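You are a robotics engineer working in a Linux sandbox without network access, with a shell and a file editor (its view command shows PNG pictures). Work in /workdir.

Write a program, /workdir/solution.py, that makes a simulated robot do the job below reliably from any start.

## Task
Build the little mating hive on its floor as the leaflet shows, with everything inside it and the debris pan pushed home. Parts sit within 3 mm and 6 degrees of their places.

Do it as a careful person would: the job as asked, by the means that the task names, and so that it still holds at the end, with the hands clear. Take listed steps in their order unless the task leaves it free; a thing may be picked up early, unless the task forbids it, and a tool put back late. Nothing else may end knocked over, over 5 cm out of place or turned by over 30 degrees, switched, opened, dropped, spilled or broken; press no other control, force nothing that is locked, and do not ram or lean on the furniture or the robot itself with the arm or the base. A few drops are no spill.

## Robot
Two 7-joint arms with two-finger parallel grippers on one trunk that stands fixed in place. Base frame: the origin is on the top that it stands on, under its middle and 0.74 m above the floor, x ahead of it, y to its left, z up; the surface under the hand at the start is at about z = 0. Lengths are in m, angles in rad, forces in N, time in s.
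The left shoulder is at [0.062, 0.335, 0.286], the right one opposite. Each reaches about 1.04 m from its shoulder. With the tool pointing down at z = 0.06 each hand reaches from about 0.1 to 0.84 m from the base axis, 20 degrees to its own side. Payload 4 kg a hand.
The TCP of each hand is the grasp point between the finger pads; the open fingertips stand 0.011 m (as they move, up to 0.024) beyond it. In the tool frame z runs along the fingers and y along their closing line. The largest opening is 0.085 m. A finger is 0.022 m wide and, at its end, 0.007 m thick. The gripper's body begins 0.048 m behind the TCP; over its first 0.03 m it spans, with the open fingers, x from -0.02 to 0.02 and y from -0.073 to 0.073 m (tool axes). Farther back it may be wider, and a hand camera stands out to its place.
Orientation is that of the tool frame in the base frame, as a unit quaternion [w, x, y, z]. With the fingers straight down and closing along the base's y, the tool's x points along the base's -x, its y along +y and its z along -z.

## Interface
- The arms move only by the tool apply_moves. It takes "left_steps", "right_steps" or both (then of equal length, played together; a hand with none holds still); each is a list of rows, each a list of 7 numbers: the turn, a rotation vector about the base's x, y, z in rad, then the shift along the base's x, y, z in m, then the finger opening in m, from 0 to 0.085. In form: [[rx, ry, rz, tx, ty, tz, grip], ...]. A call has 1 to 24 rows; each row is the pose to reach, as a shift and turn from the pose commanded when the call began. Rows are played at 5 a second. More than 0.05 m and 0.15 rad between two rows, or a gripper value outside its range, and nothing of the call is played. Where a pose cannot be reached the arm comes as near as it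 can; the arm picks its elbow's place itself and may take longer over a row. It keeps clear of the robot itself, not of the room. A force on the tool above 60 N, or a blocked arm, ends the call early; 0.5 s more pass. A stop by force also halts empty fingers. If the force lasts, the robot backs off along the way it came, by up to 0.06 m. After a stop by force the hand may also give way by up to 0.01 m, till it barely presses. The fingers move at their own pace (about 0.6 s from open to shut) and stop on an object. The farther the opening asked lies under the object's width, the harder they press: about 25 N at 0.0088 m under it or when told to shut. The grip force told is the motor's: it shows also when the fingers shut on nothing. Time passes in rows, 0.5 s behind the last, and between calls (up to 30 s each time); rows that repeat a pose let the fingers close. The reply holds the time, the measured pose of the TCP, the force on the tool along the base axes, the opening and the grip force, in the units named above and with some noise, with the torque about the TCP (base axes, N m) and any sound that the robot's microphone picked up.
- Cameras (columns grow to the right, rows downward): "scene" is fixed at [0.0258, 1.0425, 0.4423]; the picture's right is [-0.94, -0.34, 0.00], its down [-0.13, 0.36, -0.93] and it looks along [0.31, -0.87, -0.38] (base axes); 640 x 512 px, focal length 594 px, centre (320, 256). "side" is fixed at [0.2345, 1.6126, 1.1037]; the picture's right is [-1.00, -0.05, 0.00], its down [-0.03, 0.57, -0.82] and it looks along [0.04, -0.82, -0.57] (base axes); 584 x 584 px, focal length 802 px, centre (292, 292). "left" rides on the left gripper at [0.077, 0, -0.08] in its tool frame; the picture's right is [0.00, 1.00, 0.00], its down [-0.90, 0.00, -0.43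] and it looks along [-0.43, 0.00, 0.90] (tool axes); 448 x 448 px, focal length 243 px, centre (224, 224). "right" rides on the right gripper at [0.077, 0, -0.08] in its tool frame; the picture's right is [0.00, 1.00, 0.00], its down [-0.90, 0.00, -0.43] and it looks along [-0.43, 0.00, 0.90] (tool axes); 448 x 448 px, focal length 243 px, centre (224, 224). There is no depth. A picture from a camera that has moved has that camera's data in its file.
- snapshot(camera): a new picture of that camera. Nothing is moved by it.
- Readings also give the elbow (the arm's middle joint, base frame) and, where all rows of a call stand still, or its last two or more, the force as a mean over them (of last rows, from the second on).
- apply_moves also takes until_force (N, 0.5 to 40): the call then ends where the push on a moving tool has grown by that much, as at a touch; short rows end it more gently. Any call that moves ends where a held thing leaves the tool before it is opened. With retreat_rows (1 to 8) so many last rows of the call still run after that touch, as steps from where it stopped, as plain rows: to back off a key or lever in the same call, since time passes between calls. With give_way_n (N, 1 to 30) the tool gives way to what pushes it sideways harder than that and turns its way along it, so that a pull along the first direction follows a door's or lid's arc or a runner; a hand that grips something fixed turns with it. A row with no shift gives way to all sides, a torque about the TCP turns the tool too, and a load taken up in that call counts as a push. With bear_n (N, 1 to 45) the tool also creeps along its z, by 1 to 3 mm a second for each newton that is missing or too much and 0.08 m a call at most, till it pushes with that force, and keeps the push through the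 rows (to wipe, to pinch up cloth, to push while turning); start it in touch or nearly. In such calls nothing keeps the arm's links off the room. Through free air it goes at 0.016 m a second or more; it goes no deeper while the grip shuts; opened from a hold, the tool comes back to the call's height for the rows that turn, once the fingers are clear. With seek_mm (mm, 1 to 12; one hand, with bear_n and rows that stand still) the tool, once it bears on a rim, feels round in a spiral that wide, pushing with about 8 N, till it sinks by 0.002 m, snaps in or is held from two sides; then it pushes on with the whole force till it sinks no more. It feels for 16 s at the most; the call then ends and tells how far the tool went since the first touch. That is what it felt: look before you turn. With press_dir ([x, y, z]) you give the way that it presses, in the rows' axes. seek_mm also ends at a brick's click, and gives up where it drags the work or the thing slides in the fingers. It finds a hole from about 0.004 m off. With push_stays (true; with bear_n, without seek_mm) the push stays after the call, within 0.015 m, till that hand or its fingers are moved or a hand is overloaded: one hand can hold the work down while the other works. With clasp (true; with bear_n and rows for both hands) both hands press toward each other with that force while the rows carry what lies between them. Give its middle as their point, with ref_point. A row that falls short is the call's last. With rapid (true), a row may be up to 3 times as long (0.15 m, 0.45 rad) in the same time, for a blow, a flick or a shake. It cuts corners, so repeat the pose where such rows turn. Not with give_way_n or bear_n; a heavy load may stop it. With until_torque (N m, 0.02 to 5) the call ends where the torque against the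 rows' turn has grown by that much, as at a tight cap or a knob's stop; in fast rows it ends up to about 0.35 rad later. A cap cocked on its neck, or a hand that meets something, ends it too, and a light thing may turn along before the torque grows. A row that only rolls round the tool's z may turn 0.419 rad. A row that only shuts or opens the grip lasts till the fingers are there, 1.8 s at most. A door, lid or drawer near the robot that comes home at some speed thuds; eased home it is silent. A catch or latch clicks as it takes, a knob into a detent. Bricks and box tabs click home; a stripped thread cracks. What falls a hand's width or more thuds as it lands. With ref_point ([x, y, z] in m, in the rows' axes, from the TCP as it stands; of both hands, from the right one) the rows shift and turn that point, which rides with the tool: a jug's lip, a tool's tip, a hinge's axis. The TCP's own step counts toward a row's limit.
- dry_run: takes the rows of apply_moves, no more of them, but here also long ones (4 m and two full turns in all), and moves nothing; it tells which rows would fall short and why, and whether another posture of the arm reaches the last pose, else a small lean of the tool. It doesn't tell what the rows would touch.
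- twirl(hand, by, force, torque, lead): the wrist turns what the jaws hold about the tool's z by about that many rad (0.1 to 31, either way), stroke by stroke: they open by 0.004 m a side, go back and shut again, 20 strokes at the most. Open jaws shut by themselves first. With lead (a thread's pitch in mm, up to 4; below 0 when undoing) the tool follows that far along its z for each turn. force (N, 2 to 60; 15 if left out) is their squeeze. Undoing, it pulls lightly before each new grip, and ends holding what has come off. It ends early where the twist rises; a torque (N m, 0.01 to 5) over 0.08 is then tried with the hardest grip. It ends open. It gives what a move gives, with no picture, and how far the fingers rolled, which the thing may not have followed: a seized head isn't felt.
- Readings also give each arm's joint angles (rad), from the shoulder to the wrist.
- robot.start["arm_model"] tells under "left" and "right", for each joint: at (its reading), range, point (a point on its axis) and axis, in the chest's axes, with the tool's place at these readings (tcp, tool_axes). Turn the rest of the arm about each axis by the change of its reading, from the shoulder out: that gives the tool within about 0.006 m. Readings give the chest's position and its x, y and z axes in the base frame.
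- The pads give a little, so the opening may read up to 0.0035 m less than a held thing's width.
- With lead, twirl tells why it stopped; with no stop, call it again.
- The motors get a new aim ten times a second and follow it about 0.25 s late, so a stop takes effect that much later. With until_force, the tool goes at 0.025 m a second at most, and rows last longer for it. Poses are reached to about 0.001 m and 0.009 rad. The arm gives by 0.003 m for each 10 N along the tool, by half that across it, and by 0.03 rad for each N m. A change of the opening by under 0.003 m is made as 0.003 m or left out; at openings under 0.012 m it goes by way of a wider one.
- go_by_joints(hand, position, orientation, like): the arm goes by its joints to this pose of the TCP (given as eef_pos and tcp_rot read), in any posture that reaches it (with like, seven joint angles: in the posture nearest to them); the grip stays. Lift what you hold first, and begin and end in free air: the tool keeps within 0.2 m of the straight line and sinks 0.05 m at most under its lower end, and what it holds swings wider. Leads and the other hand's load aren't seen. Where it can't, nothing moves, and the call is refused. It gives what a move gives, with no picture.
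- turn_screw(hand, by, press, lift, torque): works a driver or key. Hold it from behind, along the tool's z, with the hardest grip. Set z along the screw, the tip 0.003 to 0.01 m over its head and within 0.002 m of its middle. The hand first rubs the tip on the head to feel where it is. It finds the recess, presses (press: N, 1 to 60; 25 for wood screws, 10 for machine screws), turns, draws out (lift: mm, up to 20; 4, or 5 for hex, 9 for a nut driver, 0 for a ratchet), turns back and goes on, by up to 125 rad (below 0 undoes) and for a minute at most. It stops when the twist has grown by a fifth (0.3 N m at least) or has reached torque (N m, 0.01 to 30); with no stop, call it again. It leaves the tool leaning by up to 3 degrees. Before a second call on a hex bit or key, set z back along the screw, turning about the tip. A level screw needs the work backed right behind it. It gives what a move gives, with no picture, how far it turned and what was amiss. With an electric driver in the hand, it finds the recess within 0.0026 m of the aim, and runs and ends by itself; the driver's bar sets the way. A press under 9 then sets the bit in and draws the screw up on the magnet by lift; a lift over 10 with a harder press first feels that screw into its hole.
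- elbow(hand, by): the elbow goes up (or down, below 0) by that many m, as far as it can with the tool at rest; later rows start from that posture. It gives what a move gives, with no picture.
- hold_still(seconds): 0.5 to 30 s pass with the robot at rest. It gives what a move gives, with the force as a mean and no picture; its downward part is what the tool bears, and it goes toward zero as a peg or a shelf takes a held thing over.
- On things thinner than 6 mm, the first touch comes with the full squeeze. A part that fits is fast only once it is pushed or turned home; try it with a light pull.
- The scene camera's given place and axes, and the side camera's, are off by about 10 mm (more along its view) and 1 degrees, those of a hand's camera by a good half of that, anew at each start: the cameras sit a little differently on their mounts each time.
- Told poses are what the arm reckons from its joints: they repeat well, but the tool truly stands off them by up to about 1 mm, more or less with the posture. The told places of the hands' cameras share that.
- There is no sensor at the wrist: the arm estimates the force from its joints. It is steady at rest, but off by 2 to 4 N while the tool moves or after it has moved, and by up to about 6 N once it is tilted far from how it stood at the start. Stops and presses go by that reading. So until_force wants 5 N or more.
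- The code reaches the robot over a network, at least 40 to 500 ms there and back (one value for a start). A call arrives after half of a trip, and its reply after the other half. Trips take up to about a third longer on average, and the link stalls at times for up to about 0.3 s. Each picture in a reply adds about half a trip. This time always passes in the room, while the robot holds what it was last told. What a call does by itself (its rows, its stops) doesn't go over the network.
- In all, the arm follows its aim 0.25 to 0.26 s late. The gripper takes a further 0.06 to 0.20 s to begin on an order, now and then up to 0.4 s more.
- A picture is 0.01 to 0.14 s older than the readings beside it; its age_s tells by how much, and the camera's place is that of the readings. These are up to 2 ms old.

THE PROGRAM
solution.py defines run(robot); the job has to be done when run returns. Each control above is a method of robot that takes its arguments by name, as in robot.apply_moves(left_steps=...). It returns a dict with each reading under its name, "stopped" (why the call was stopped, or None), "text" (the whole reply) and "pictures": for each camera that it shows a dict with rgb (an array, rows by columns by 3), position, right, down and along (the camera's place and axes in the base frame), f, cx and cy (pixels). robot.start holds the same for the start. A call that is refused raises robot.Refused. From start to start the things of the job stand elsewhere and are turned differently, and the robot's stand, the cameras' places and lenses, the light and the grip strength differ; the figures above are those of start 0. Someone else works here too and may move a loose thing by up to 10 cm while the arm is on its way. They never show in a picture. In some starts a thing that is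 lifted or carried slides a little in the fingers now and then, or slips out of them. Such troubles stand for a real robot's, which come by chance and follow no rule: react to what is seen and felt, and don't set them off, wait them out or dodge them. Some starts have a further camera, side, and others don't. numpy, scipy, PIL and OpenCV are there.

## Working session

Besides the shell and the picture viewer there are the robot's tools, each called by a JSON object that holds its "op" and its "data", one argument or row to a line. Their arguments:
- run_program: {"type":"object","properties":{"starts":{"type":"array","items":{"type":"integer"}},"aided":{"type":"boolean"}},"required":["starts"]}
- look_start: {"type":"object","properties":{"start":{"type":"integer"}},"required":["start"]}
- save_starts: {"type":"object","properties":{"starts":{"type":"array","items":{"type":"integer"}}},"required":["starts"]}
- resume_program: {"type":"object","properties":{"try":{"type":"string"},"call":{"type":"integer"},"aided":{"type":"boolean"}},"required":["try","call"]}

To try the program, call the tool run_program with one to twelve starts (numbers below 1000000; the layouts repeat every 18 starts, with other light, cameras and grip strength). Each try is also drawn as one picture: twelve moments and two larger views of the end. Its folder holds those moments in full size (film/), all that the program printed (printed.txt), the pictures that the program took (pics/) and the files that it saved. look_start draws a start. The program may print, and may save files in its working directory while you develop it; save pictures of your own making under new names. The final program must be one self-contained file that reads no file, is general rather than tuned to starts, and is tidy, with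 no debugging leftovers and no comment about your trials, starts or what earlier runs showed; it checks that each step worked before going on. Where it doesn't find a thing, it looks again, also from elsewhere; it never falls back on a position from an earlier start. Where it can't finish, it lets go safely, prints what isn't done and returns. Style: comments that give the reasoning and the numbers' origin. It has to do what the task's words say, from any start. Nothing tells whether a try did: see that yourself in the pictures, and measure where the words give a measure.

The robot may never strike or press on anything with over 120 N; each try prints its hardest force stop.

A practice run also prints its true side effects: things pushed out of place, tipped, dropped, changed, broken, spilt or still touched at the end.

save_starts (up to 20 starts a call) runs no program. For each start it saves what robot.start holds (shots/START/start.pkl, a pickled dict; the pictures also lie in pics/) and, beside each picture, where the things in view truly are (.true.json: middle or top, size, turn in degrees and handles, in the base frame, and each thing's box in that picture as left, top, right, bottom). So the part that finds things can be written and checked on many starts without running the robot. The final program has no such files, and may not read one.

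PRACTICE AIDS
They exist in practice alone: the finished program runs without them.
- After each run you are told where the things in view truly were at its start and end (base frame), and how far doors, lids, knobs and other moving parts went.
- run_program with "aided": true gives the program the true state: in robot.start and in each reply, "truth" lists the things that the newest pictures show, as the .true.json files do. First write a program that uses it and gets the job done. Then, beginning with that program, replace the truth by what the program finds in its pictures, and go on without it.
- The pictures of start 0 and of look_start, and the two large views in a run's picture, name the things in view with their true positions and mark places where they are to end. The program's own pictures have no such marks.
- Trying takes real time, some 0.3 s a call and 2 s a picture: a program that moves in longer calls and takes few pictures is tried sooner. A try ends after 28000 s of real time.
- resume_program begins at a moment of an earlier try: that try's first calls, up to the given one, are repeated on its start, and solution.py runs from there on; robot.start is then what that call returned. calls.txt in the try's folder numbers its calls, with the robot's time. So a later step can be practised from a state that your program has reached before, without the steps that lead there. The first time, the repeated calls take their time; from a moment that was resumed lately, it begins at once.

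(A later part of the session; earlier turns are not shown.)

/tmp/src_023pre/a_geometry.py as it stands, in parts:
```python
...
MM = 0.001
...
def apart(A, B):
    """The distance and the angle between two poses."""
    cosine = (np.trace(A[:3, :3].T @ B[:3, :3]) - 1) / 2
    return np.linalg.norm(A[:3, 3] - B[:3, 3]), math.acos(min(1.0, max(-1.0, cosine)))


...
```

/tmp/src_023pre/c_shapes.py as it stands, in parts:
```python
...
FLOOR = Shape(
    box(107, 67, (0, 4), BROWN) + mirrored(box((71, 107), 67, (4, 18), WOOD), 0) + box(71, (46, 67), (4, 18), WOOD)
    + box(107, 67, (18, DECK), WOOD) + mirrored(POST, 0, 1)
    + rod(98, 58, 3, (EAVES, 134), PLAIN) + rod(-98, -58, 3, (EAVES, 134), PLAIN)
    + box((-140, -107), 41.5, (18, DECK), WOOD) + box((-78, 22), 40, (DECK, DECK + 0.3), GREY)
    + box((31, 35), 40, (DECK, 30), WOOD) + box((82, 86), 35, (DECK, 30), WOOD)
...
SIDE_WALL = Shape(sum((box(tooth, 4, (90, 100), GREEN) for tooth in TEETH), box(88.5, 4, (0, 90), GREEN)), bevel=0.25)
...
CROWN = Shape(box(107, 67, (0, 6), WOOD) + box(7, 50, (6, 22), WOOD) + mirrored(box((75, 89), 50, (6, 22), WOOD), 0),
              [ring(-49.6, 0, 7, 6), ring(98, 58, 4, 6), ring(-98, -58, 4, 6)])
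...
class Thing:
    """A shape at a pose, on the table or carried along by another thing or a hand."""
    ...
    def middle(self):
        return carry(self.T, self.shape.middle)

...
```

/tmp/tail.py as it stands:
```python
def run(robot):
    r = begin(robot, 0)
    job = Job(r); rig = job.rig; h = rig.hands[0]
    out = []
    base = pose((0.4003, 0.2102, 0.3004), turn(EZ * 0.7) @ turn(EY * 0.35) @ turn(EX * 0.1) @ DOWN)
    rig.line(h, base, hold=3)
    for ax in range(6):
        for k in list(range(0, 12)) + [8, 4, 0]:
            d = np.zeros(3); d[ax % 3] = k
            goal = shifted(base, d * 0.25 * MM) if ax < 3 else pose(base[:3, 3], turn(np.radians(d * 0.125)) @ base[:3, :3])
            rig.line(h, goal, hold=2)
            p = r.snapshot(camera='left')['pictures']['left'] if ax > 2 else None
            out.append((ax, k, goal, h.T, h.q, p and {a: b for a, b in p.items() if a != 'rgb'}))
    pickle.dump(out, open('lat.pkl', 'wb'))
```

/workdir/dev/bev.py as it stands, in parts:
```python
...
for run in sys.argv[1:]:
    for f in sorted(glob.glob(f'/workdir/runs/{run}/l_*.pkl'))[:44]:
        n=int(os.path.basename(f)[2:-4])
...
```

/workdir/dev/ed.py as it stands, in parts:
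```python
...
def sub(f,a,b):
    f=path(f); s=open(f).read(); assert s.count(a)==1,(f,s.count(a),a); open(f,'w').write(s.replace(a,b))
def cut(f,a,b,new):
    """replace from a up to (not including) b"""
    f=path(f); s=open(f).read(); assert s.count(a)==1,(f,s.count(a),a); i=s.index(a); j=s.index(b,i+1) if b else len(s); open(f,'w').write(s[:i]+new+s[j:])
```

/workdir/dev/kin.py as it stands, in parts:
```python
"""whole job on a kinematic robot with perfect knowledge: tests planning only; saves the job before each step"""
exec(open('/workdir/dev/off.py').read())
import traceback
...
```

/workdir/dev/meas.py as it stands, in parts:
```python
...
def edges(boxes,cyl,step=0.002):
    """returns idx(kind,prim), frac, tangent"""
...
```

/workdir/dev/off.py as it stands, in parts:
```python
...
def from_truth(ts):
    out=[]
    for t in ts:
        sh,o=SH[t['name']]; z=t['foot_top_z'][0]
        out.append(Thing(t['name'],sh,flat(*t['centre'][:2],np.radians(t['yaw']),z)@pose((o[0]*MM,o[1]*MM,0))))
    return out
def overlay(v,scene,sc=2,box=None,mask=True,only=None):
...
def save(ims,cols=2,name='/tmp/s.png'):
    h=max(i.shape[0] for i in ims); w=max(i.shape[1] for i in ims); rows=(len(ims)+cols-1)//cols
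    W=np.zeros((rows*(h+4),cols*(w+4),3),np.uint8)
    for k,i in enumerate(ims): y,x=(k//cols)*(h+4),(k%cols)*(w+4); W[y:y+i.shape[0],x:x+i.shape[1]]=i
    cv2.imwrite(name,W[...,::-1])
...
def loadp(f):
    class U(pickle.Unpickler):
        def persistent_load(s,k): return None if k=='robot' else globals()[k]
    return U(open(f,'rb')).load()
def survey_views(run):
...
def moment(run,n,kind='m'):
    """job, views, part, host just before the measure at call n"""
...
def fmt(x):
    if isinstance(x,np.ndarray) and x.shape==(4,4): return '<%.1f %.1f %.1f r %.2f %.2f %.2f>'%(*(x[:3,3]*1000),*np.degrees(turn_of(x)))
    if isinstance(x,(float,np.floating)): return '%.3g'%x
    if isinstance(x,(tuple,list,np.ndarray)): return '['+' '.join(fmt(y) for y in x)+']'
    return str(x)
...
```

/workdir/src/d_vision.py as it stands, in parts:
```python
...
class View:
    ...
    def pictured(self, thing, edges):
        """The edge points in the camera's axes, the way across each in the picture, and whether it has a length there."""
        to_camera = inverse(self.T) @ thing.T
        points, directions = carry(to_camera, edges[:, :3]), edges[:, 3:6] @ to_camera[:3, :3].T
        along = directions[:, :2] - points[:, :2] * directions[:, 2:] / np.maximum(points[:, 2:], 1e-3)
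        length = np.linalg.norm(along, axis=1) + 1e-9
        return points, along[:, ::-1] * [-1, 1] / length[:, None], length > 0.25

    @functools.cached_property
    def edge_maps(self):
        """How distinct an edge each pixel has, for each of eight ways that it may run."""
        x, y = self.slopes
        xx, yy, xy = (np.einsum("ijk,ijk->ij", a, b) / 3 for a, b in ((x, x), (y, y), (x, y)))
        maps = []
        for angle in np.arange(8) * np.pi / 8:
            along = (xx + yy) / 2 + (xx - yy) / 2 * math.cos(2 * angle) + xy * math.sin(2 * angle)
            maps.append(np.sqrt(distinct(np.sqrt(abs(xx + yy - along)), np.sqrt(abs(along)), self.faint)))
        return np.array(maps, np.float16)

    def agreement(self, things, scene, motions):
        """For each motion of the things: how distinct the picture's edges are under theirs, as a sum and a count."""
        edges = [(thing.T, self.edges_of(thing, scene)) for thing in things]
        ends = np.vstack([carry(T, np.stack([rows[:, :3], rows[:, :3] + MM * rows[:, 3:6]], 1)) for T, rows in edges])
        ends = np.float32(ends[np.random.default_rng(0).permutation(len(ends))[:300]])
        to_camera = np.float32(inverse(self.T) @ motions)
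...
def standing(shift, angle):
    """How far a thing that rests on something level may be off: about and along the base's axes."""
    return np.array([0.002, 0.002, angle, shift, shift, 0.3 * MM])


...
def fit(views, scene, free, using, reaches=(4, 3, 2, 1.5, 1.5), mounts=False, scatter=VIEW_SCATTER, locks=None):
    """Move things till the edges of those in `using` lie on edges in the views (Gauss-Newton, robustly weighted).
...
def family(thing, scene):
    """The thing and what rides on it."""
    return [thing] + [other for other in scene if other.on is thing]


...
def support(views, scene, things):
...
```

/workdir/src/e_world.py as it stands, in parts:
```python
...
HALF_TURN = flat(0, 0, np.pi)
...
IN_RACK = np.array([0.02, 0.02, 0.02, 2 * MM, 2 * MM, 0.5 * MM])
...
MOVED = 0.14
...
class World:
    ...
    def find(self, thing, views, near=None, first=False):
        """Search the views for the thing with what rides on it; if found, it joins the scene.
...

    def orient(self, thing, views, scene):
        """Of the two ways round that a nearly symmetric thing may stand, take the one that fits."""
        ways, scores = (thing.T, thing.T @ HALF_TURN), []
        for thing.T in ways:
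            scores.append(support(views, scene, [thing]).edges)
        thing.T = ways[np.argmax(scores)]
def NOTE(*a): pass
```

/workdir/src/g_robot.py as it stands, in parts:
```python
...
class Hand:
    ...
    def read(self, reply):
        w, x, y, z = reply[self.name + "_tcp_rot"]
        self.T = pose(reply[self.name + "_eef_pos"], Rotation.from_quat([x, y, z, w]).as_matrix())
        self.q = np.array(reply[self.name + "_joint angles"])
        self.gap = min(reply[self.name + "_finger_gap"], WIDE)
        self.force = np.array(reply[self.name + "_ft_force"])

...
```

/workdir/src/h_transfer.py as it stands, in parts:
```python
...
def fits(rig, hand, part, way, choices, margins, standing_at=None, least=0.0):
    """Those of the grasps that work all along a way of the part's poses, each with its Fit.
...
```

```bash
cd /workdir; cat dev/off.py; cat dev/hook.py; cat dev/tail.py; cat dev/mk.sh; ls runs/026_start10 | head -30
```

```text
"""offline helpers on top of the src modules"""
import sys,glob,pickle,time,os
os.environ['OMP_NUM_THREADS']='1'
for f in sorted(glob.glob('/workdir/src/*.py')): exec(compile(open(f).read(),f,'exec'))
sys.path.insert(0,'/workdir/dev')
from layouts import things as true_things
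np.set_printoptions(precision=4,suppress=True,linewidth=200)
SH={'hive floor':(FLOOR,(16.5,0)),'debris pan':(PAN,(0,13.5)),'notched side wall':(SIDE_WALL,(0,0)),'entrance wall':(ENTRANCE_WALL,(0,0)),'end wall':(END_WALL,(0,0)),'wax frame':(FRAME,(0,0)),'queen excluder':(EXCLUDER,(0,0)),'feeder':(FEEDER,(0,0)),'bee candy':(CANDY,(0,0)),'crown board':(CROWN,(0,0)),'queen cell':(CELL,(0,0)),'entrance block':(BLOCK,(0,0)),'hive roof':(ROOF,(0,0))}
def from_truth(ts):
    out=[]
    for t in ts:
        sh,o=SH[t['name']]; z=t['foot_top_z'][0]
        out.append(Thing(t['name'],sh,flat(*t['centre'][:2],np.radians(t['yaw']),z)@pose((o[0]*MM,o[1]*MM,0))))
    return out
def overlay(v,scene,sc=2,box=None,mask=True,only=None):
    im=cv2.resize(v.rgb,None,fx=sc,fy=sc,interpolation=cv2.INTER_CUBIC); im=(255*(im/255.)**0.75).astype(np.uint8)
    if mask:
        m=cv2.resize((v.robot<9).astype(np.uint8),None,fx=sc,fy=sc,interpolation=cv2.INTER_NEAREST)
        im[(m-cv2.erode(m,np.ones((3,3))))>0]=(255,0,255)
    for t in (only or scene):
        e=v.edges_of(t,scene); p=v.pixels(carry(inverse(v.T)@t.T,e[:,:3]))
        for q in p: cv2.circle(im,tuple(int(round(x)) for x in (q+.5)*sc-.5),0 if sc<3 else 1,(0,255,255),-1)
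    if box: im=im[box[1]*sc:box[3]*sc,box[0]*sc:box[2]*sc]
    return im
def save(ims,cols=2,name='/tmp/s.png'):
    h=max(i.shape[0] for i in ims); w=max(i.shape[1] for i in ims); rows=(len(ims)+cols-1)//cols
    W=np.zeros((rows*(h+4),cols*(w+4),3),np.uint8)
    for k,i in enumerate(ims): y,x=(k//cols)*(h+4),(k%cols)*(w+4); W[y:y+i.shape[0],x:x+i.shape[1]]=i
    cv2.imwrite(name,W[...,::-1])
def old_views(path,layout,cams=None):
    st=pickle.load(open(f'/workdir/shots/{layout}/start.pkl','rb')); arms={h:Arm(st,h) for h in HANDS}
    cams=cams or {h:Camera() for h in HANDS}; out=[]
    for l in pickle.load(open(path,'rb')):
        balls=np.vstack([POLE_BALLS]+[arms[h].balls(np.array(l['last'][h+'_joint angles']),l['last'][h+'_finger_gap'])[0] for h in HANDS])
        v=View(l['pic'],cams[l['hand']],balls); v.tag=l['tag']; v.hand=l['hand']; v.truth=l.get('truth'); v.tool=pose(*l['pose']); out.append(v)
    return out,cams
def groups():
    wr=Thing('wall rack',WALL_RACK,np.eye(4)); fr=Thing('frame rack',FRAME_RACK,np.eye(4))
    return wr,fr
class FakeRobot:
    class Refused(Exception): pass
    def __init__(s,st): s.start=st
ROOMS={}
def true_world(L):
    W=World(); tr=from_truth(true_things(L)); used=[]
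    for t in W.things:
        c=[x for x in tr if x.shape is t.shape and x not in used]
        if c and t.on is None: t.T=c[0].T
    W.wall_rack.T=[x for x in tr if x.shape is ENTRANCE_WALL][0].T@flat(0,.066,z=-.008)
    W.frame_rack.T=[x for x in tr if x.shape is EXCLUDER][0].T@flat(-.069,0,z=-.008)
    W.scene=[t for t in W.things if t not in (W.table,W.stand,W.room,W.leaflet)]
    if os.path.exists('/workdir/dev/rooms.pkl'):
        r=pickle.load(open('/workdir/dev/rooms.pkl','rb')).get(L)
        if r is not None:
            W.room.T=r[0]; W.scene+=[W.room,W.leaflet]
            if r[1] is not None: W.stand.T=r[1]; W.scene.append(W.stand)
    return W,Rig(FakeRobot(pickle.load(open(f'/workdir/shots/{L}/start.pkl','rb'))),W)
class KinRobot:
    """kinematics only"""
    class Refused(Exception): pass
    def __init__(s,st):
        s.start=st; s.arms={h:Arm(st,h) for h in HANDS}; s.q={h:np.array(st[h+'_joint angles']) for h in HANDS}; s.gap={h:.085 for h in HANDS}; s.n=0; s.t=0; s.log=[]; s.width=lambda h:0
    def rep(s):
        r={'stopped':None}; s.n+=1
        for h in HANDS:
            T=s.arms[h].tool(s.q[h]); x,y,z,w=Rotation.from_matrix(T[:3,:3]).as_quat()
            r.update({h+'_eef_pos':T[:3,3].tolist(),h+'_tcp_rot':[w,x,y,z],h+'_joint angles':s.q[h].tolist(),h+'_finger_gap':s.gap[h],h+'_ft_force':[0,0,0],h+'_grasp_force':0})
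        return r
    def hold_still(s,seconds): s.t+=seconds; return s.rep()
    def go_by_joints(s,hand,position,orientation,like):
        s.t+=abs(s.q[hand]-like).max()/0.33; s.q[hand]=np.array(like); return s.rep()
    def apply_moves(s,left_steps=None,right_steps=None,**kw):
        for h,rows in zip(HANDS,(left_steps,right_steps)):
            if rows:
                T0=s.arms[h].tool(s.q[h]); s.t+=len(rows)/5+.5
                for r in rows:
                    g=pose(T0[:3,3]+r[3:6],turn(r[:3])@T0[:3,:3]); q,ok=s.arms[h].settle(s.q[h][None],g[None],10)
                    s.q[h]=q[0].clip(s.arms[h].low,s.arms[h].high); s.gap[h]=max(r[6],s.width(h))
        return s.rep()
def records(run):
    f=open(f'/workdir/runs/{run}/rec.pkl','rb'); out=[]
    while True:
        try: out.append(pickle.load(f))
        except EOFError: return out
def rec_views(run,cams=None):
    R=records(run); st=R[0][2]; arms={h:Arm(st,h) for h in HANDS}; cams=cams or {h:Camera() for h in HANDS}; out=[]; last=st
    files=[f for f in sorted(glob.glob(f'/workdir/runs/{run}/pics/*.png'),key=lambda f:int(f.split('/')[-1].split('_')[0])) if '/000_' not in f]
    for n,(name,kw,rep) in enumerate(R):
        if name=='snapshot':
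            h=kw['camera']
            balls=np.vstack([POLE_BALLS]+[arms[k].balls(np.array(last[k+'_joint angles']),min(.085,last[k+'_finger_gap']))[0] for k in HANDS])
            pic=dict(rep['pictures'][h]); pic['rgb']=cv2.imread(files[len(out)])[...,::-1].copy()
            v=View(pic,cams[h],balls); v.hand=h; v.n=n; v.truth=rep.get('truth'); out.append(v)
            w,x,y,z=last[h+'_tcp_rot']; v.tool=pose(last[h+'_eef_pos'],Rotation.from_quat([x,y,z,w]).as_matrix())
        elif isinstance(rep,dict): last=rep
    return out,cams
def load_ck(run,n=None):
    fs=sorted(glob.glob(f'/workdir/runs/{run}/ck_*.pkl'),key=lambda f:int(f.split('_')[-1][:-4]))
    f=fs[-1] if n is None else f'/workdir/runs/{run}/ck_{n}.pkl'
    class U(pickle.Unpickler):
        def persistent_load(s,k): return None if k=='robot' else globals()[k]
    return U(open(f,'rb')).load()

import json
def pic_views(run,cams):
    out=[]
    for f in sorted(glob.glob(f'/workdir/runs/{run}/pics/*.png'),key=lambda f:int(f.split('/')[-1].split('_')[0])):
        if '/000_' in f: continue
        p=json.load(open(f[:-3]+'json')); p['rgb']=cv2.imread(f)[...,::-1].copy(); h=f[:-4].split('_')[-1]
        T=pose(p['position'],np.array([p['right'],p['down'],p['along']]).T)@inverse(MOUNT)
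        v=View(p,cams[h],placed(T,np.vstack([HAND_BALLS,finger_balls(.085)]))); v.hand=h; out.append(v)
    return out
def rectify(v,T,u,w,ur,wr,sc=16,gamma=.6,grid=5):
    """plane through T's origin spanned by local axes u,w; ranges in mm"""
    a=np.arange(ur[0],ur[1],1/sc); b=np.arange(wr[1],wr[0],-1/sc)
    P=(a[None,:,None]*np.array(u)+b[:,None,None]*np.array(w))*MM
    im=look_up(v.rgb,v.pixels(carry(inverse(v.T)@T,P)),True).astype(float); im=(255*(im/np.percentile(im,97)).clip(0,1)**gamma).astype(np.uint8).copy()
    for x in range(int(np.ceil(ur[0])),ur[1]):
        p=int((x-ur[0])*sc); cv2.line(im,(p,0),(p,12 if x%grid==0 else 5),(0,255,255),1)
        if x%grid==0: cv2.putText(im,str(x),(p-8,24),0,.4,(0,255,255),1)
    for z in range(int(np.ceil(wr[0])),wr[1]):
        p=int((wr[1]-z)*sc); cv2.line(im,(0,p),(12 if z%grid==0 else 5,p),(0,255,255),1); cv2.line(im,(im.shape[1]-6,p),(im.shape[1],p),(0,255,255),1)
        if z%grid==0: cv2.putText(im,str(z),(14,p+4),0,.4,(0,255,255),1)
    return im
def first_call(run):
    return sum(1 for l in open(f'/workdir/runs/{run}/calls.txt') if l[0].isdigit())-(sum(isinstance(r[2],dict) for r in records(run))-1)
def loadp(f):
    class U(pickle.Unpickler):
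        def persistent_load(s,k): return None if k=='robot' else globals()[k]
    return U(open(f,'rb')).load()
def survey_views(run):
    fs=sorted(glob.glob(f'/workdir/runs/{run}/ck_*.pkl'),key=lambda f:int(f.split('_')[-1][:-4])); job=loadp(fs[0]); n=int(fs[0].split('_')[-1][:-4])
    cams={h.name:h.camera for h in job.rig.hands}; R=records(run); files=[f for f in sorted(glob.glob(f'/workdir/runs/{run}/pics/*.png'),key=lambda f:int(f.split('/')[-1].split('_')[0])) if '/000_' not in f]; V=[]
    for i,(name,kw,rep) in enumerate(R[:n+1]):
        if name=='snapshot':
            last=R[i-1][2]; h=kw['camera']
            balls=np.vstack([POLE_BALLS]+[x.arm.balls(np.array(last[x.name+'_joint angles']),min(.085,last[x.name+'_finger_gap']))[0] for x in job.rig.hands])
            pic=dict(rep['pictures'][h]); pic['rgb']=cv2.imread(files[len(V)])[...,::-1].copy(); V.append(View(pic,cams[h],balls))
    return job,V
def upgrade(job,run):
    W=job.world
    if hasattr(W,'easel'): return job
    W.easel=Thing('easel',EASEL,np.eye(4),W.room); W.things.append(W.easel); W.scene.append(W.easel); f=f'/tmp/room_{run}.pkl'
    if not os.path.exists(f):
        j,V=survey_views(run); j.world.easel=Thing('easel',EASEL,np.eye(4),j.world.room); j.world.square_room(V); pickle.dump((j.world.room.T,j.world.easel.at),open(f,'wb'))
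    W.room.T,W.easel.at=pickle.load(open(f,'rb')); W.leaflet.at=W.easel.at@LEAN
    return job
def moment(run,n,kind='m'):
    """job, views, part, host just before the measure at call n"""
    job,ns,part,host=loadp(f'/workdir/runs/{run}/{kind}_{n}.pkl'); upgrade(job,run); cams={h.name:h.camera for h in job.rig.hands}
    R=records(run); n0=first_call(run); files=[f for f in sorted(glob.glob(f'/workdir/runs/{run}/pics/*.png'),key=lambda f:int(f.split('/')[-1].split('_')[0])) if '/000_' not in f]
    snaps=[i+n0 for i,r in enumerate(R) if r[0]=='snapshot']; files=files[-len(snaps):]; V=[]
    for k in ns:
        name,kw,rep=R[k-n0]; h=kw['camera']; last=R[k-n0-1][2]
        balls=np.vstack([POLE_BALLS]+[x.arm.balls(np.array(last[x.name+'_joint angles']),min(.085,last[x.name+'_finger_gap']))[0] for x in job.rig.hands])
        pic=dict(rep['pictures'][h]); pic['rgb']=cv2.imread(files[snaps.index(k)])[...,::-1].copy()
        v=View(pic,cams[h],balls); v.hand=h; v.n=k; v.truth=rep.get('truth'); V.append(v)
    return job,V,part,host or GROUND
def fmt(x):
    if isinstance(x,np.ndarray) and x.shape==(4,4): return '<%.1f %.1f %.1f r %.2f %.2f %.2f>'%(*(x[:3,3]*1000),*np.degrees(turn_of(x)))
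    if isinstance(x,(float,np.floating)): return '%.3g'%x
    if isinstance(x,(tuple,list,np.ndarray)): return '['+' '.join(fmt(y) for y in x)+']'
    return str(x)
def show(*tags):
    globals()['NOTE']=lambda *a: print(' '.join(fmt(x) for x in a)) if a[0].strip() in tags else None
def around(v,scene,things,sc=4,half=80,at=None,**k):
    p=v.pixels(carry(inverse(v.T),things[0].middle() if at is None else at)).astype(int).clip(half,448-half)
    return overlay(v,scene,sc,box=(p[0]-half,p[1]-half,p[0]+half,p[1]+half),only=things,**k)

def savep(job,name):
    shapes={k:v for k,v in globals().items() if isinstance(v,Shape)}
    class P(pickle.Pickler):
        def persistent_id(s,o):
            if isinstance(o,(KinRobot,FakeRobot)): return 'robot'
            if isinstance(o,Shape):
                for k,v in shapes.items():
                    if v is o: return k
            if isinstance(o,type) and globals().get(o.__name__) is o: return o.__name__
    with open(name,'wb') as f: P(f).dump(job)
def plan_view(job,extra=(),sc=700):
    """top view of the scene"""
    im=np.full((int(1.5*sc),int(1.8*sc),3),255,np.uint8); P=lambda p:(int((0.9-p[1])*sc),int((1.15-p[0])*sc))
    for t in job.world.scene+[job.world.table]:
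        for p in carry(t.T,t.shape.edges[:,:3]): cv2.circle(im,P(p),0,(0,0,0))
        cv2.putText(im,t.name[:9],P(t.middle()),0,.35,(0,0,200))
    for h in job.rig.hands:
        for b in h.balls(True): cv2.circle(im,P(b),int(b[3]*sc),(200,0,0) if h.name=='left' else (0,150,0))
    for b in extra: cv2.circle(im,P(b),int(b[3]*sc),(200,0,200))
    return im
def drops():
    return [(f.split('/')[-2],int(f.split('_')[-1][:-4])) for f in sorted(glob.glob('/workdir/runs/*/d_*.pkl'),key=lambda f:(f.split('/')[-2],int(f.split('_')[-1][:-4])))]
World.unseen=[]

# ======== development hooks (not part of the final program) ========
import pickle, time, os, sys, io, traceback
np.set_printoptions(precision=4, suppress=True, linewidth=200)
_F = None; _J = [None]
def NOTE(*a):
    def f(x):
        if isinstance(x, np.ndarray) and x.shape == (4, 4): return '<%.1f %.1f %.1f yaw %.2f tilt %.2f>' % (*(x[:3, 3] * 1000), np.degrees(yaw_of(x)), np.degrees(np.arccos(min(1, abs(x[2, 2])))))
        if isinstance(x, (float, np.floating)): return '%.3g' % x
        return str(x)
    if _F: _F.write('[%d] ' % _R.n + ' '.join(f(x) for x in a) + '\n'); _F.flush()
class Rec:
    def __init__(s, r, n=0):
        s.r = r; s.start = r.start; s.Refused = r.Refused; s.n = n; s.truth = {}; s.f = open('rec.pkl', 'wb')
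        s.dump(('start', {}, {k: v for k, v in r.start.items() if k != 'pictures'}))
    def dump(s, x):
        if s.f: pickle.dump(x, s.f); s.f.flush()
    def __getattr__(s, name):
        def call(**kw):
            s.n += 1
            try: rep = getattr(s.r, name)(**kw)
            except s.Refused as e:
                s.n -= 1; NOTE('REFUSED', name, e, kw if name == 'go_by_joints' else ''); raise
            s.dump((name, kw, {**rep, 'pictures': {c: {k: v for k, v in p.items() if k != 'rgb'} for c, p in rep.get('pictures', {}).items()}}))
            if rep.get('stopped'): NOTE('stopped', name, rep['stopped'])
            if 'truth' in rep: s.truth = rep['truth']
            s.last = rep
            return rep
        return call
_SHAPES = {k: v for k, v in list(globals().items()) if isinstance(v, Shape)}
def save_job(job, name):
    class P(pickle.Pickler):
        def persistent_id(s, o):
            if isinstance(o, Rec): return 'robot'
            if isinstance(o, Shape):
                for k, v in _SHAPES.items():
                    if v is o: return k
            if isinstance(o, type) and globals().get(o.__name__) is o: return o.__name__
    with open(name, 'wb') as f: P(f).dump(job)
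def load_job(name, robot):
    class U(pickle.Unpickler):
        def persistent_load(s, k): return robot if k == 'robot' else globals()[k]
    _J[0] = U(open(name, 'rb')).load(); return _J[0]
def checkpoint(job, tag):
    NOTE('CHECKPOINT', tag, 'cpu %.0f' % time.process_time(), 'wall %.0f' % (time.time() - _T0)); save_job(job, 'ck_%d.pkl' % _R.n)
def begin(robot, n=0):
    global _F, _R, _T0
    _F = open('notes.txt', 'w'); _R = Rec(robot, n); _T0 = time.time()
    return _R
def _wrap():
    m, p, l = Job.measure, Rig.picture, Job.locate
    def picture(s, hand):
        v = p(s, hand); v.n = _R.n; return v
    def measure(s, views, part, host=GROUND, *a):
        if _F: save_job((s, [v.n for v in views], part, None if host is GROUND else host), 'm_%d.pkl' % _R.n)
        return m(s, views, part, host, *a)
    def locate(s, hand, part):
        if _F: save_job((s, [_R.n + 2], part, None), 'l_%d.pkl' % (_R.n + 2))
        return l(s, hand, part)
    h = World.hunt
    def hunt(s, part, views, reach):
        if _F: save_job((_J[0], [v.n for v in views], part, None), 'h_%d.pkl' % _R.n)
        return h(s, part, views, reach)
    i = Job.__init__
    def init(s, robot): i(s, robot); _J[:] = [s]
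    Job.measure, Rig.picture, Job.locate, World.hunt, Job.__init__ = measure, picture, locate, hunt, init
_wrap()
def _which(robot):
    for L in range(18):
        st = pickle.load(open('/workdir/shots/%d/start.pkl' % L, 'rb'))
        if np.allclose(st['left_eef_pos'] + st['right_eef_pos'], list(robot.start['left_eef_pos']) + list(robot.start['right_eef_pos']), atol=2e-3): return L
def _drops(job, r, seed, plan):
    """do some steps only; those listed as negative or -0.5 (pan) lose their part once on its way"""
    rng = np.random.default_rng(seed); rig, world = job.rig, job.world; armed = []; take = Job.take
    def dropping(s, part, tr):
        take(s, part, tr); hand = tr.hand
        if not armed or part.shape is not armed[0] or not tr.give: return
        armed.clear(); rig.make_way(hand, tr.give.postures)
        route = rig.space(hand).route(hand.q, tr.give.postures[-1], 0.45)
        if route: rig.swing(hand, hand.q + (route[0] - hand.q) * min(1, rng.uniform(0.03, 0.16) / travels(route[0] - hand.q)))
        NOTE('DROP', part.name, part.T); g = hand.grip
        rig.jaws(hand, min(WIDE, hand.gap + 0.005)); rig.jaws(hand, g)
        raise Trouble('dropped on purpose')
    Job.take = dropping
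    lf = Job.look_for
    def look_for(s, thing):
        try: lf(s, thing)
        finally: NOTE('truth', [(t['name'], t['centre'], t['yaw'], t.get('tilt')) for t in r.truth if t.get('tilt', 0) > 3 or math.dist(t['centre'], thing.middle()) < 0.03], 'mine', thing.middle())
    Job.look_for = look_for
    job.persist(job.settle_floor)
    for k in plan:
        step = STEPS[int(abs(k))]; armed[:] = [step.shape] * (k < 0)
        try:
            job.carry_out(step)
            checkpoint(job, 'after ' + job.built[-1].name)
        except Exception as e:
            NOTE('SKIP', k, traceback.format_exc()[-400:]); save_job(job, 'fail_%d.pkl' % r.n); print('skip', k, e)
            h = job.holder()
            if h: job.let_go(h, WIDE, None)
            for p in job.unplaced(step.shape):
                if p.on is None: job.built.append(p); world.admit(p)
def run(robot):
    cfg = eval(open('/workdir/dev/cfg.txt').read())
    resumed = robot.start.get('time_s', 0) > 0
    L = None if resumed else _which(robot)
    r = begin(robot, cfg['call'] if resumed else 0)
    NOTE('cwd', os.getcwd(), 'layout', L)
    try:
        if resumed:
            job = load_job('/workdir/runs/%s/ck_%d.pkl' % (cfg['try'], cfg['call']), r)
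            for h in job.rig.hands: h.read(robot.start)
        else:
            job = Job(r); job.persist(job.survey)
            for t in job.world.scene: NOTE('is', t.name, t.T)
            for h in job.rig.hands: NOTE(h.name, h.camera.error * 1000)
            checkpoint(job, 'survey')
        if L in cfg.get('drops', []):
            return _drops(job, r, L + cfg.get('seed', 0), cfg['drops'][L])
        for step in STEPS[len(job.built):cfg.get('upto', 15)]:
            job.carry_out(step)
            checkpoint(job, 'after ' + job.built[-1].name)
        print('DONE', len(job.built))
    except Exception as e:
        NOTE(traceback.format_exc()); print('FAILED', e)
        save_job(job, 'fail.pkl')
    try: job.stand_back()
    except Exception as e: NOTE(traceback.format_exc())
#!/bin/bash
# usage: mk.sh tail.py  -> solution.py = src + hooks + tail
cd /workdir; cat src/*.py dev/hook.py "$@" > solution.py; python3 -m py_compile solution.py && wc -l solution.py
calls.txt
ck_297.pkl
ck_337.pkl
ck_386.pkl
ck_41.pkl
ck_434.pkl
ck_483.pkl
ck_527.pkl
ck_574.pkl
ck_621.pkl
ck_669.pkl
ck_717.pkl
ck_764.pkl
ck_816.pkl
ck_867.pkl
fail.pkl
film
film.png
h_178.pkl
h_1804.pkl
h_1812.pkl
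h_184.pkl
l_1029.pkl
l_1035.pkl
l_1038.pkl
l_109.pkl
l_116.pkl
l_1219.pkl
l_1226.pkl
l_1229.pkl
```

```bash
cd /workdir; cat > /tmp/a.py <<'E'
exec(open('/workdir/dev/off.py').read())
ims=[]
for run,ns in (('026_start10',(821,824)),('026_start20',(687,690))):
    L=int(run.split('start')[1])%18
    print([ (t['name'],t['yaw']) for t in true_things(L) if t['name'] in('crown board',)])
    for n in ns:
        job,V,part,host=moment(run,n,'l'); W=job.world
        W.find(part,V,(part.middle(),MOVED),True)
        for T in part.T, part.T@HALF_TURN:
            part.T=T; print(run,n,fmt(T),fmt(support(V,W.scene,[part])))
        part.T=T@HALF_TURN
        ims.append(overlay(V[0],W.scene,2,only=[part]))
save(ims)
E
python3 /tmp/a.py
```

```text
[('crown board', -8.0)]
026_start10 821 <321.4 557.7 0.4 r -0.00 -0.25 171.32> [0.713 0.713 0.723 1674]
026_start10 821 <321.4 557.7 0.4 r 0.17 -0.00 -8.68> [0.731 0.731 0.72 1674]
026_start10 824 <321.6 558.3 0.5 r -0.00 -0.12 171.35> [0.704 0.704 0.783 1586]
026_start10 824 <321.6 558.3 0.5 r 0.08 -0.00 -8.65> [0.724 0.724 0.768 1586]
[('crown board', -42.0)]
026_start20 687 <372.8 547.4 -0.0 r 0.08 -0.15 138.19> [0.783 0.783 0.698 1680]
026_start20 687 <372.8 547.4 -0.0 r 0.12 0.07 -41.81> [0.801 0.801 0.702 1680]
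026_start20 690 <372.6 547.3 0.1 r 0.01 -0.13 138.25> [0.62 0.62 0.76 1492]
026_start20 690 <372.6 547.3 0.1 r 0.10 0.01 -41.75> [0.641 0.641 0.762 1492]
```

View /tmp/s.png

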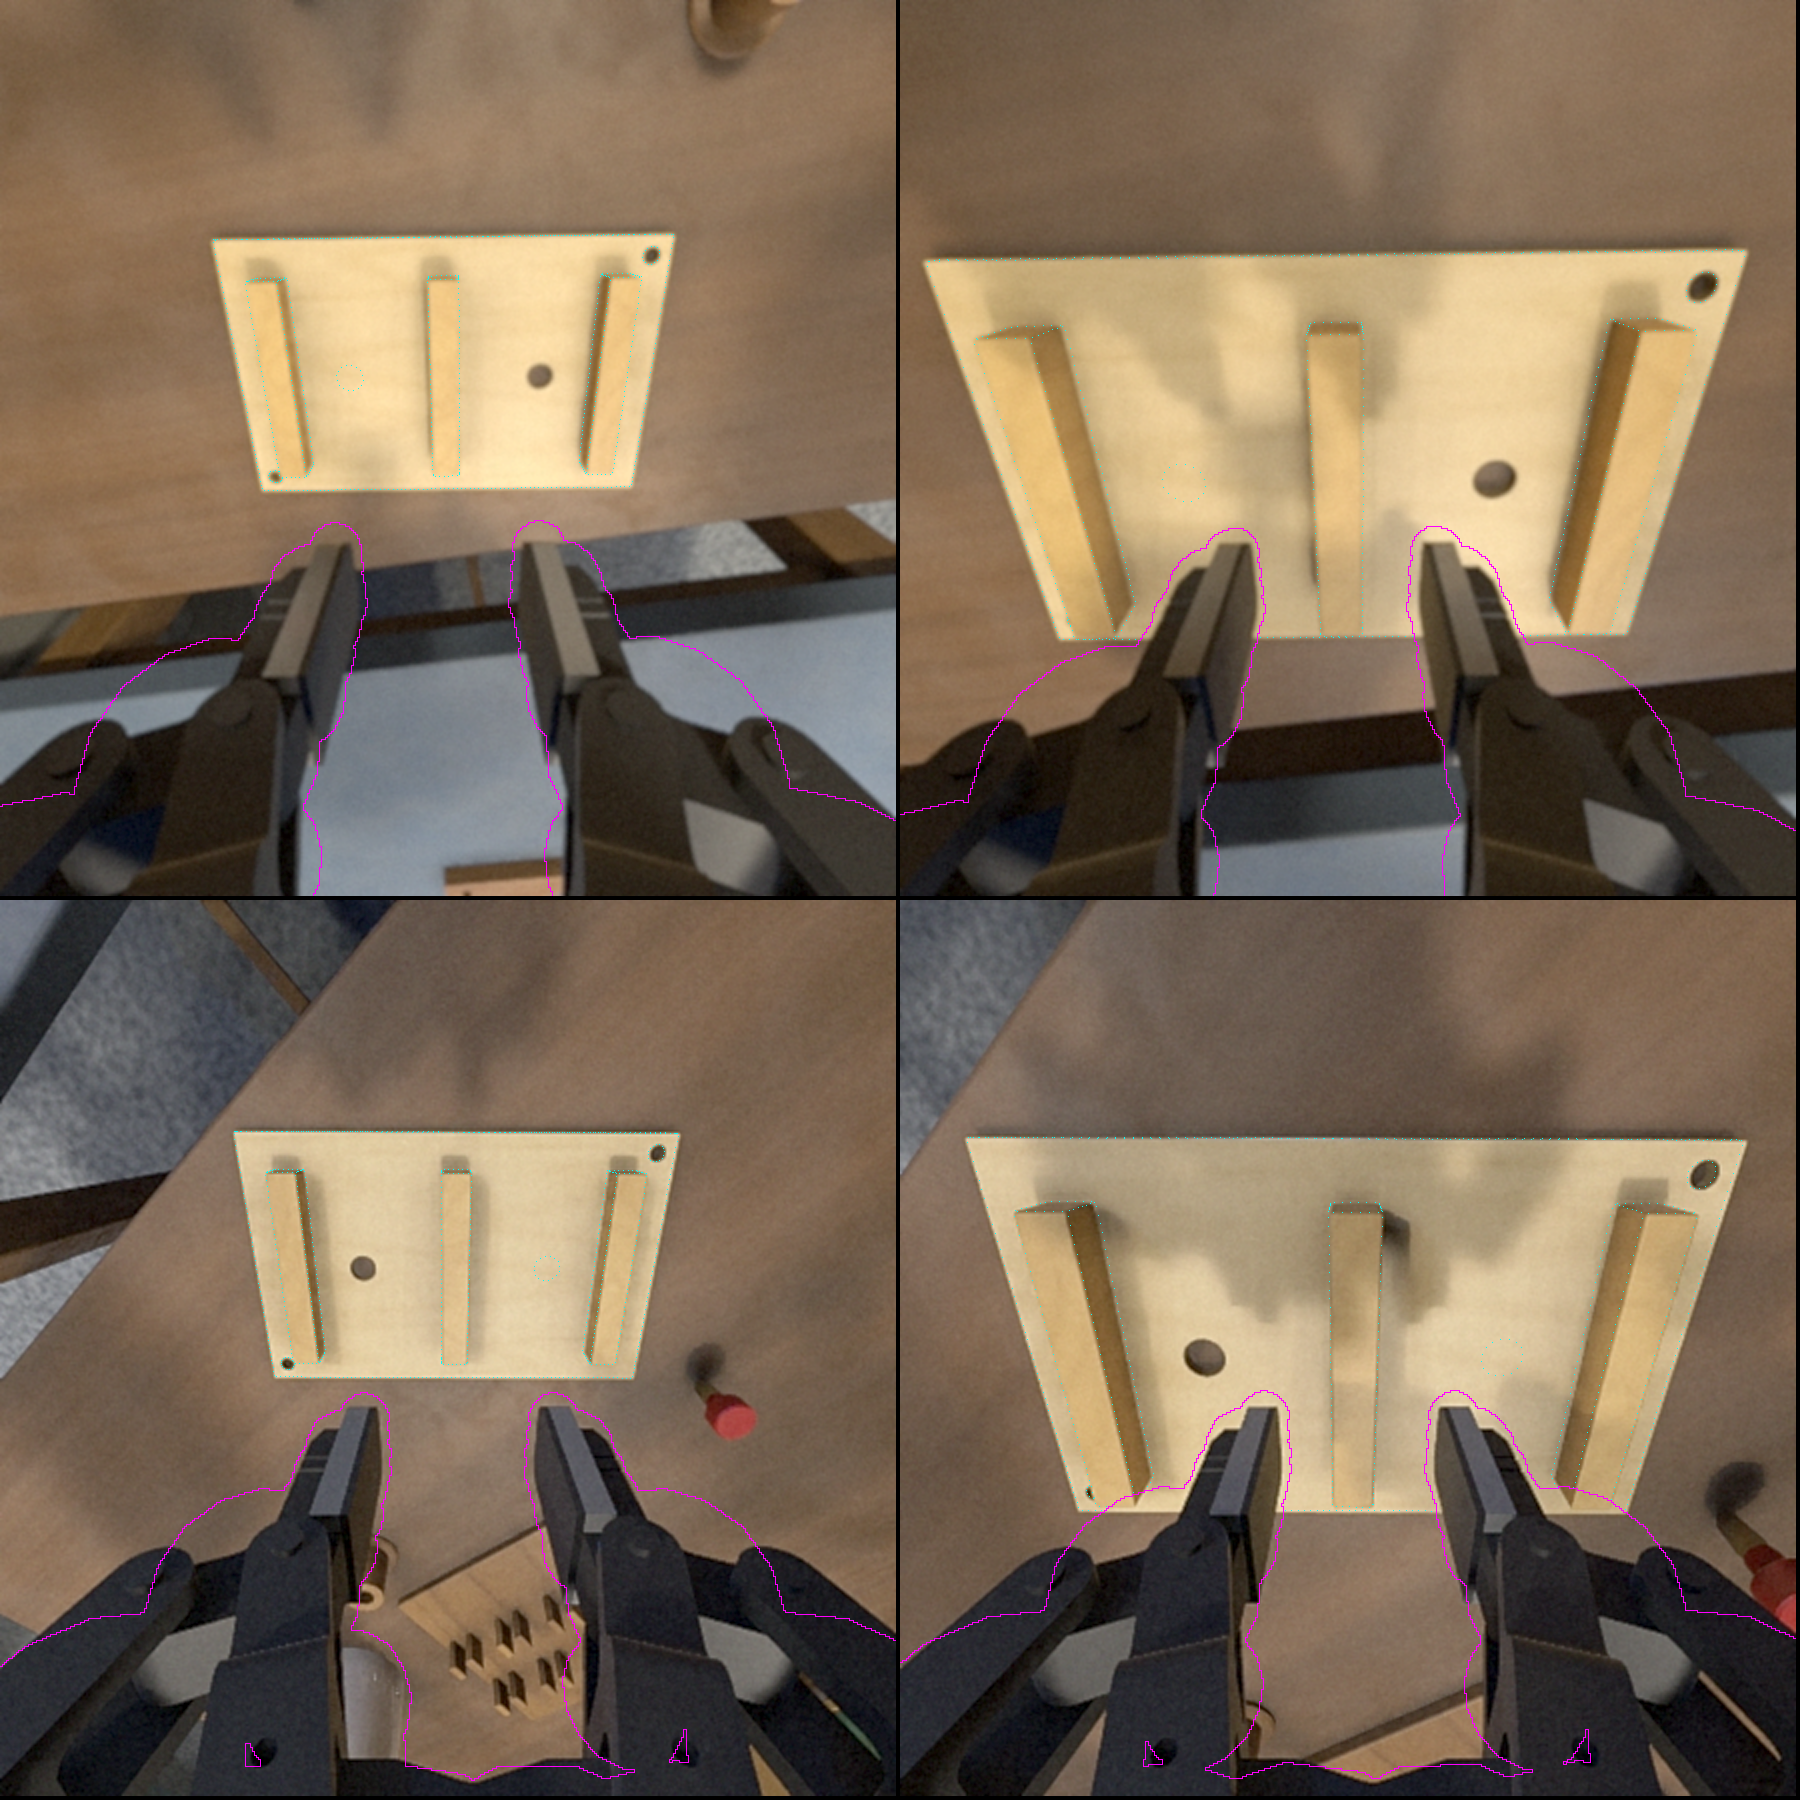

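```bash
cd /workdir; cat dev/ed.py; sed -n 1,30p src/a_geometry.py; grep " is crown" runs/026_start{10,20}/notes.txt; cp -r src /tmp/src_026
cat > /tmp/e.py <<'E'
exec(open('/workdir/dev/ed.py').read())
sub('c','''    @functools.cached_property
    def hull(self):''','''    @functools.cached_property
    def telltale(self):
        """The shape with none of its edges but those that a half turn doesn't bring onto others."""
        shape, points = copy.copy(self), self.edges[:, :3]
        shape.edges = self.edges[KDTree(points).query(points * [-1, -1, 1])[0] > self.spacing]
        return shape

    @functools.cached_property
    def hull(self):''')
cut('e','''    def orient(self''','def NOTE','''    def orient(self, thing, views):
        """Of the two ways round that a nearly symmetric thing may stand, take the one that fits.

        Only the edges that differ are compared; up to 0.35 of any edges seem to be there by chance.
        """
        def merit(way):
            ghost = Thing(thing.name, thing.shape.telltale, way)
            found = [support([view], [ghost] + [other for other in self.scene if other is not thing], [ghost]) for view in views]
            return sum((one.edges - 0.35) * one.length for one in found)

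        if thing.shape in (FLOOR, SIDE_WALL, CROWN):
            NOTE("orient", thing.name, merit(thing.T), merit(thing.T @ HALF_TURN))
            thing.T = max(thing.T, thing.T @ HALF_TURN, key=merit)
''')
E
python3 /tmp/e.py; grep -n "orient" src/*.py
```

```text
import os
def path(f): return '/workdir/src/'+[x for x in os.listdir('/workdir/src') if x.split('_')[0]==f][0]
def sub(f,a,b):
    f=path(f); s=open(f).read(); assert s.count(a)==1,(f,s.count(a),a); open(f,'w').write(s.replace(a,b))
def cut(f,a,b,new):
    """replace from a up to (not including) b"""
    f=path(f); s=open(f).read(); assert s.count(a)==1,(f,s.count(a),a); i=s.index(a); j=s.index(b,i+1) if b else len(s); open(f,'w').write(s[:i]+new+s[j:])
import collections
import contextlib
import functools
import itertools
import math

import cv2
import numpy as np
from scipy import ndimage
from scipy.sparse.csgraph import dijkstra
from scipy.spatial import ConvexHull
from scipy.spatial.transform import Rotation

# ----------------------------------------------------------------------------
# Poses.  A pose is a 4 x 4 matrix; lengths are in metres, angles in radians.
# ----------------------------------------------------------------------------
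MM = 0.001
EX, EY, EZ = np.eye(3)
HANDS = ("left", "right")
DICE = np.random.default_rng(0)
QUARTER_TURNS = Rotation.create_group("O").as_matrix().round()


def unit(v):
    v = np.asarray(v, float)
    return v / np.linalg.norm(v, axis=-1, keepdims=True)


def turn(vector):
    """The rotation matrix of a rotation vector."""
runs/026_start10/notes.txt:[41] is crown board <323.1 558.6 0.3 yaw 171.36 tilt 0.17>
runs/026_start20/notes.txt:[43] is crown board <372.2 548.9 -0.2 yaw 138.28 tilt 0.16>
src/e_world.py:128:            self.orient(thing, views, scene)
src/e_world.py:243:    def orient(self, thing, views):
src/e_world.py:254:            NOTE("orient", thing.name, merit(thing.T), merit(thing.T @ HALF_TURN))
src/g_robot.py:151:            stopped = self.call("go_by_joints", hand=hand.name, position=places[-1].tolist(), orientation=[w, x, y, z], like=goal.tolist())
src/i_job.py:71:            world.orient(thing, views, world.scene)
src/i_job.py:79:            world.orient(floor, views, world.scene)
src/i_job.py:90:        world.orient(self.floor, locked, world.scene)
src/i_job.py:229:                world.orient(part, views, world.scene)
```

```bash
cd /workdir; cat > /tmp/e.py <<'E'
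exec(open('/workdir/dev/ed.py').read())
sub('a','import contextlib\n','import contextlib\nimport copy\n')
sub('a','import ConvexHull','import ConvexHull, KDTree')
cut('e','''    def orient(self''','def NOTE','''    def orient(self, thing, views, scene):
        """Of the two ways round that a nearly symmetric thing may stand, take the one that fits.

        Only the edges that differ are compared; up to 0.35 of any edges seem to be there by chance.
        """
        telltale, ways, merits = Thing(thing.name, thing.shape.telltale, np.eye(4), thing), (thing.T, thing.T @ HALF_TURN), []
        for thing.T in ways:
            merits.append(sum((found.edges - 0.35) * found.length for found in (support([view], scene, [telltale]) for view in views)))
        NOTE("orient", thing.name, *merits)
        thing.T = ways[np.argmax(merits)]
''')
E
python3 /tmp/e.py
cat > /tmp/a.py <<'E'
exec(open('/workdir/dev/off.py').read())
log=[]
def NOTE(*a):
    if a[0]=='orient': log.append(a)
print([len(s.telltale.edges) for s in (FLOOR,SIDE_WALL,CROWN)])
for run in sorted(os.listdir('/workdir/runs')):
    if run[:3] not in('023','026'): continue
    L=int(run.split('start')[1])%18
    try: job,V=survey_views(run)
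    except Exception as e: print(run,e); continue
    W=job.world; tr=from_truth(true_things(L)); out=[]
    def truthful(t):
        c=min((x for x in tr if x.shape is t.shape),key=lambda x:math.dist(x.T[:3,3],t.T[:3,3]))
        if apart(c.T,t.T)[1]>2: t.T=t.T@HALF_TURN; return '*'
        return ''
    for t in (W.floor,W.crown,*W.side_walls):
        s=truthful(t); W.orient(t,V,W.scene); out.append('%s%s %.0f/%.0f'%(s,t.name[:2],*log[-1][2:]))
    for f in sorted(glob.glob(f'/workdir/runs/{run}/l_*.pkl'),key=lambda f:int(f.split('_')[-1][:-4])):
        n=int(f.split('_')[-1][:-4])
        if n>1000: continue
        part=loadp(f)[2]
        if part.shape not in (CROWN,SIDE_WALL): continue
        job,V,part,host=moment(run,n,'l'); W=job.world; base=part.on or part
        W.find(base,V,(base.middle(),MOVED),True)
        if part.on: fit(V,W.scene,{base: standing(MM, 0.01), part: IN_RACK}, family(base, W.scene))
        s=truthful(part); W.orient(part,V,W.scene); out.append('| %s%s %.0f/%.0f'%(s,part.name[:2],*log[-1][2:]))
    print(run,' '.join(out),flush=True)
E
time python3 /tmp/a.py
```

```text
[1316, 136, 16]
023_start10 fl 5338/-3764 *cr 43/-25 si 323/14 si 278/-25 | si 88/73 | si 93/56 | si 83/76 | si 86/60
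023_start11 list index out of range
023_start12 fl 5004/-2047 cr 12/-9 si 120/-44 si 171/-2 | si 82/45 | si 83/44 | si 81/67 | si 91/45 | cr 20/-11 | cr 20/-11
023_start14 fl 5889/-3024 cr 64/-31 si 441/-62 si 475/70 | si 79/63 | si 94/47 | si 87/66 | si 86/26 | cr 21/-11 | cr 20/-11
023_start15 list index out of range
023_start16 list index out of range
023_start3 fl 4550/-2716 cr 127/-64 si 198/-12 si 316/-141 | si 93/43 | si 70/42 | si 97/53 | si 75/45 | cr 20/-11 | cr 20/-11
023_start4 fl 5613/-2779 cr 29/-11 si 180/-33 si 186/-54 | si 96/66 | si 92/52 | si 95/57 | si 97/54 | cr 20/-11 | cr 20/-11
023_start7 fl 6241/-2938 cr 40/-17 si 356/-55 si 304/-108 | si 82/64 | si 96/59 | si 96/47 | si 96/38 | cr 9/0 | cr 0/-6
023_start8 list index out of range
026_start10 fl 5332/-3759 *cr 43/-24 si 325/13 si 273/-30 | si 87/39 | si 58/25 | si 76/59 | si 76/45 | *cr 19/-11 | *cr 20/-11
026_start11 fl 3614/-2351 cr -3/-10 si 79/-14 si 104/-7 | si 76/69 | si 81/72 | si 76/65 | si 80/73 | cr 19/-7 | cr 21/-11 | cr 20/-6 | cr 16/-11 | cr 19/-11
026_start15 fl 5664/-3022 cr 27/-28 si 328/-68 si 342/31 | si 89/65 | si 83/48 | si 90/70 | si 87/60 | cr 19/-11 | cr 16/-11
026_start16 fl 4161/-2591 cr 127/-97 si 217/14 si 190/-135 | si 72/65 | si 91/21 | si 105/64 | si 87/37 | cr 21/-11 | cr 19/-11
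026_start20 fl 6167/-2543 *cr 29/-31 si 281/2 si 333/151 | si 79/61 | si 94/60 | si 92/73 | si 97/50 | *cr 20/-11 | *cr 19/-11
026_start24 fl 4796/-2083 cr 16/-20 si 396/64 si 378/72 | si 90/52 | si 87/10 | si 66/63 | si 81/20 | cr 19/-11 | cr 20/-11
026_start8 fl 4451/-2519 cr 101/-73 si 521/-269 si 683/-94 | si 81/64 | si 93/56 | si 82/66 | si 84/32
real	0m50.506s
user	0m48.678s
sys	0m1.596s
```

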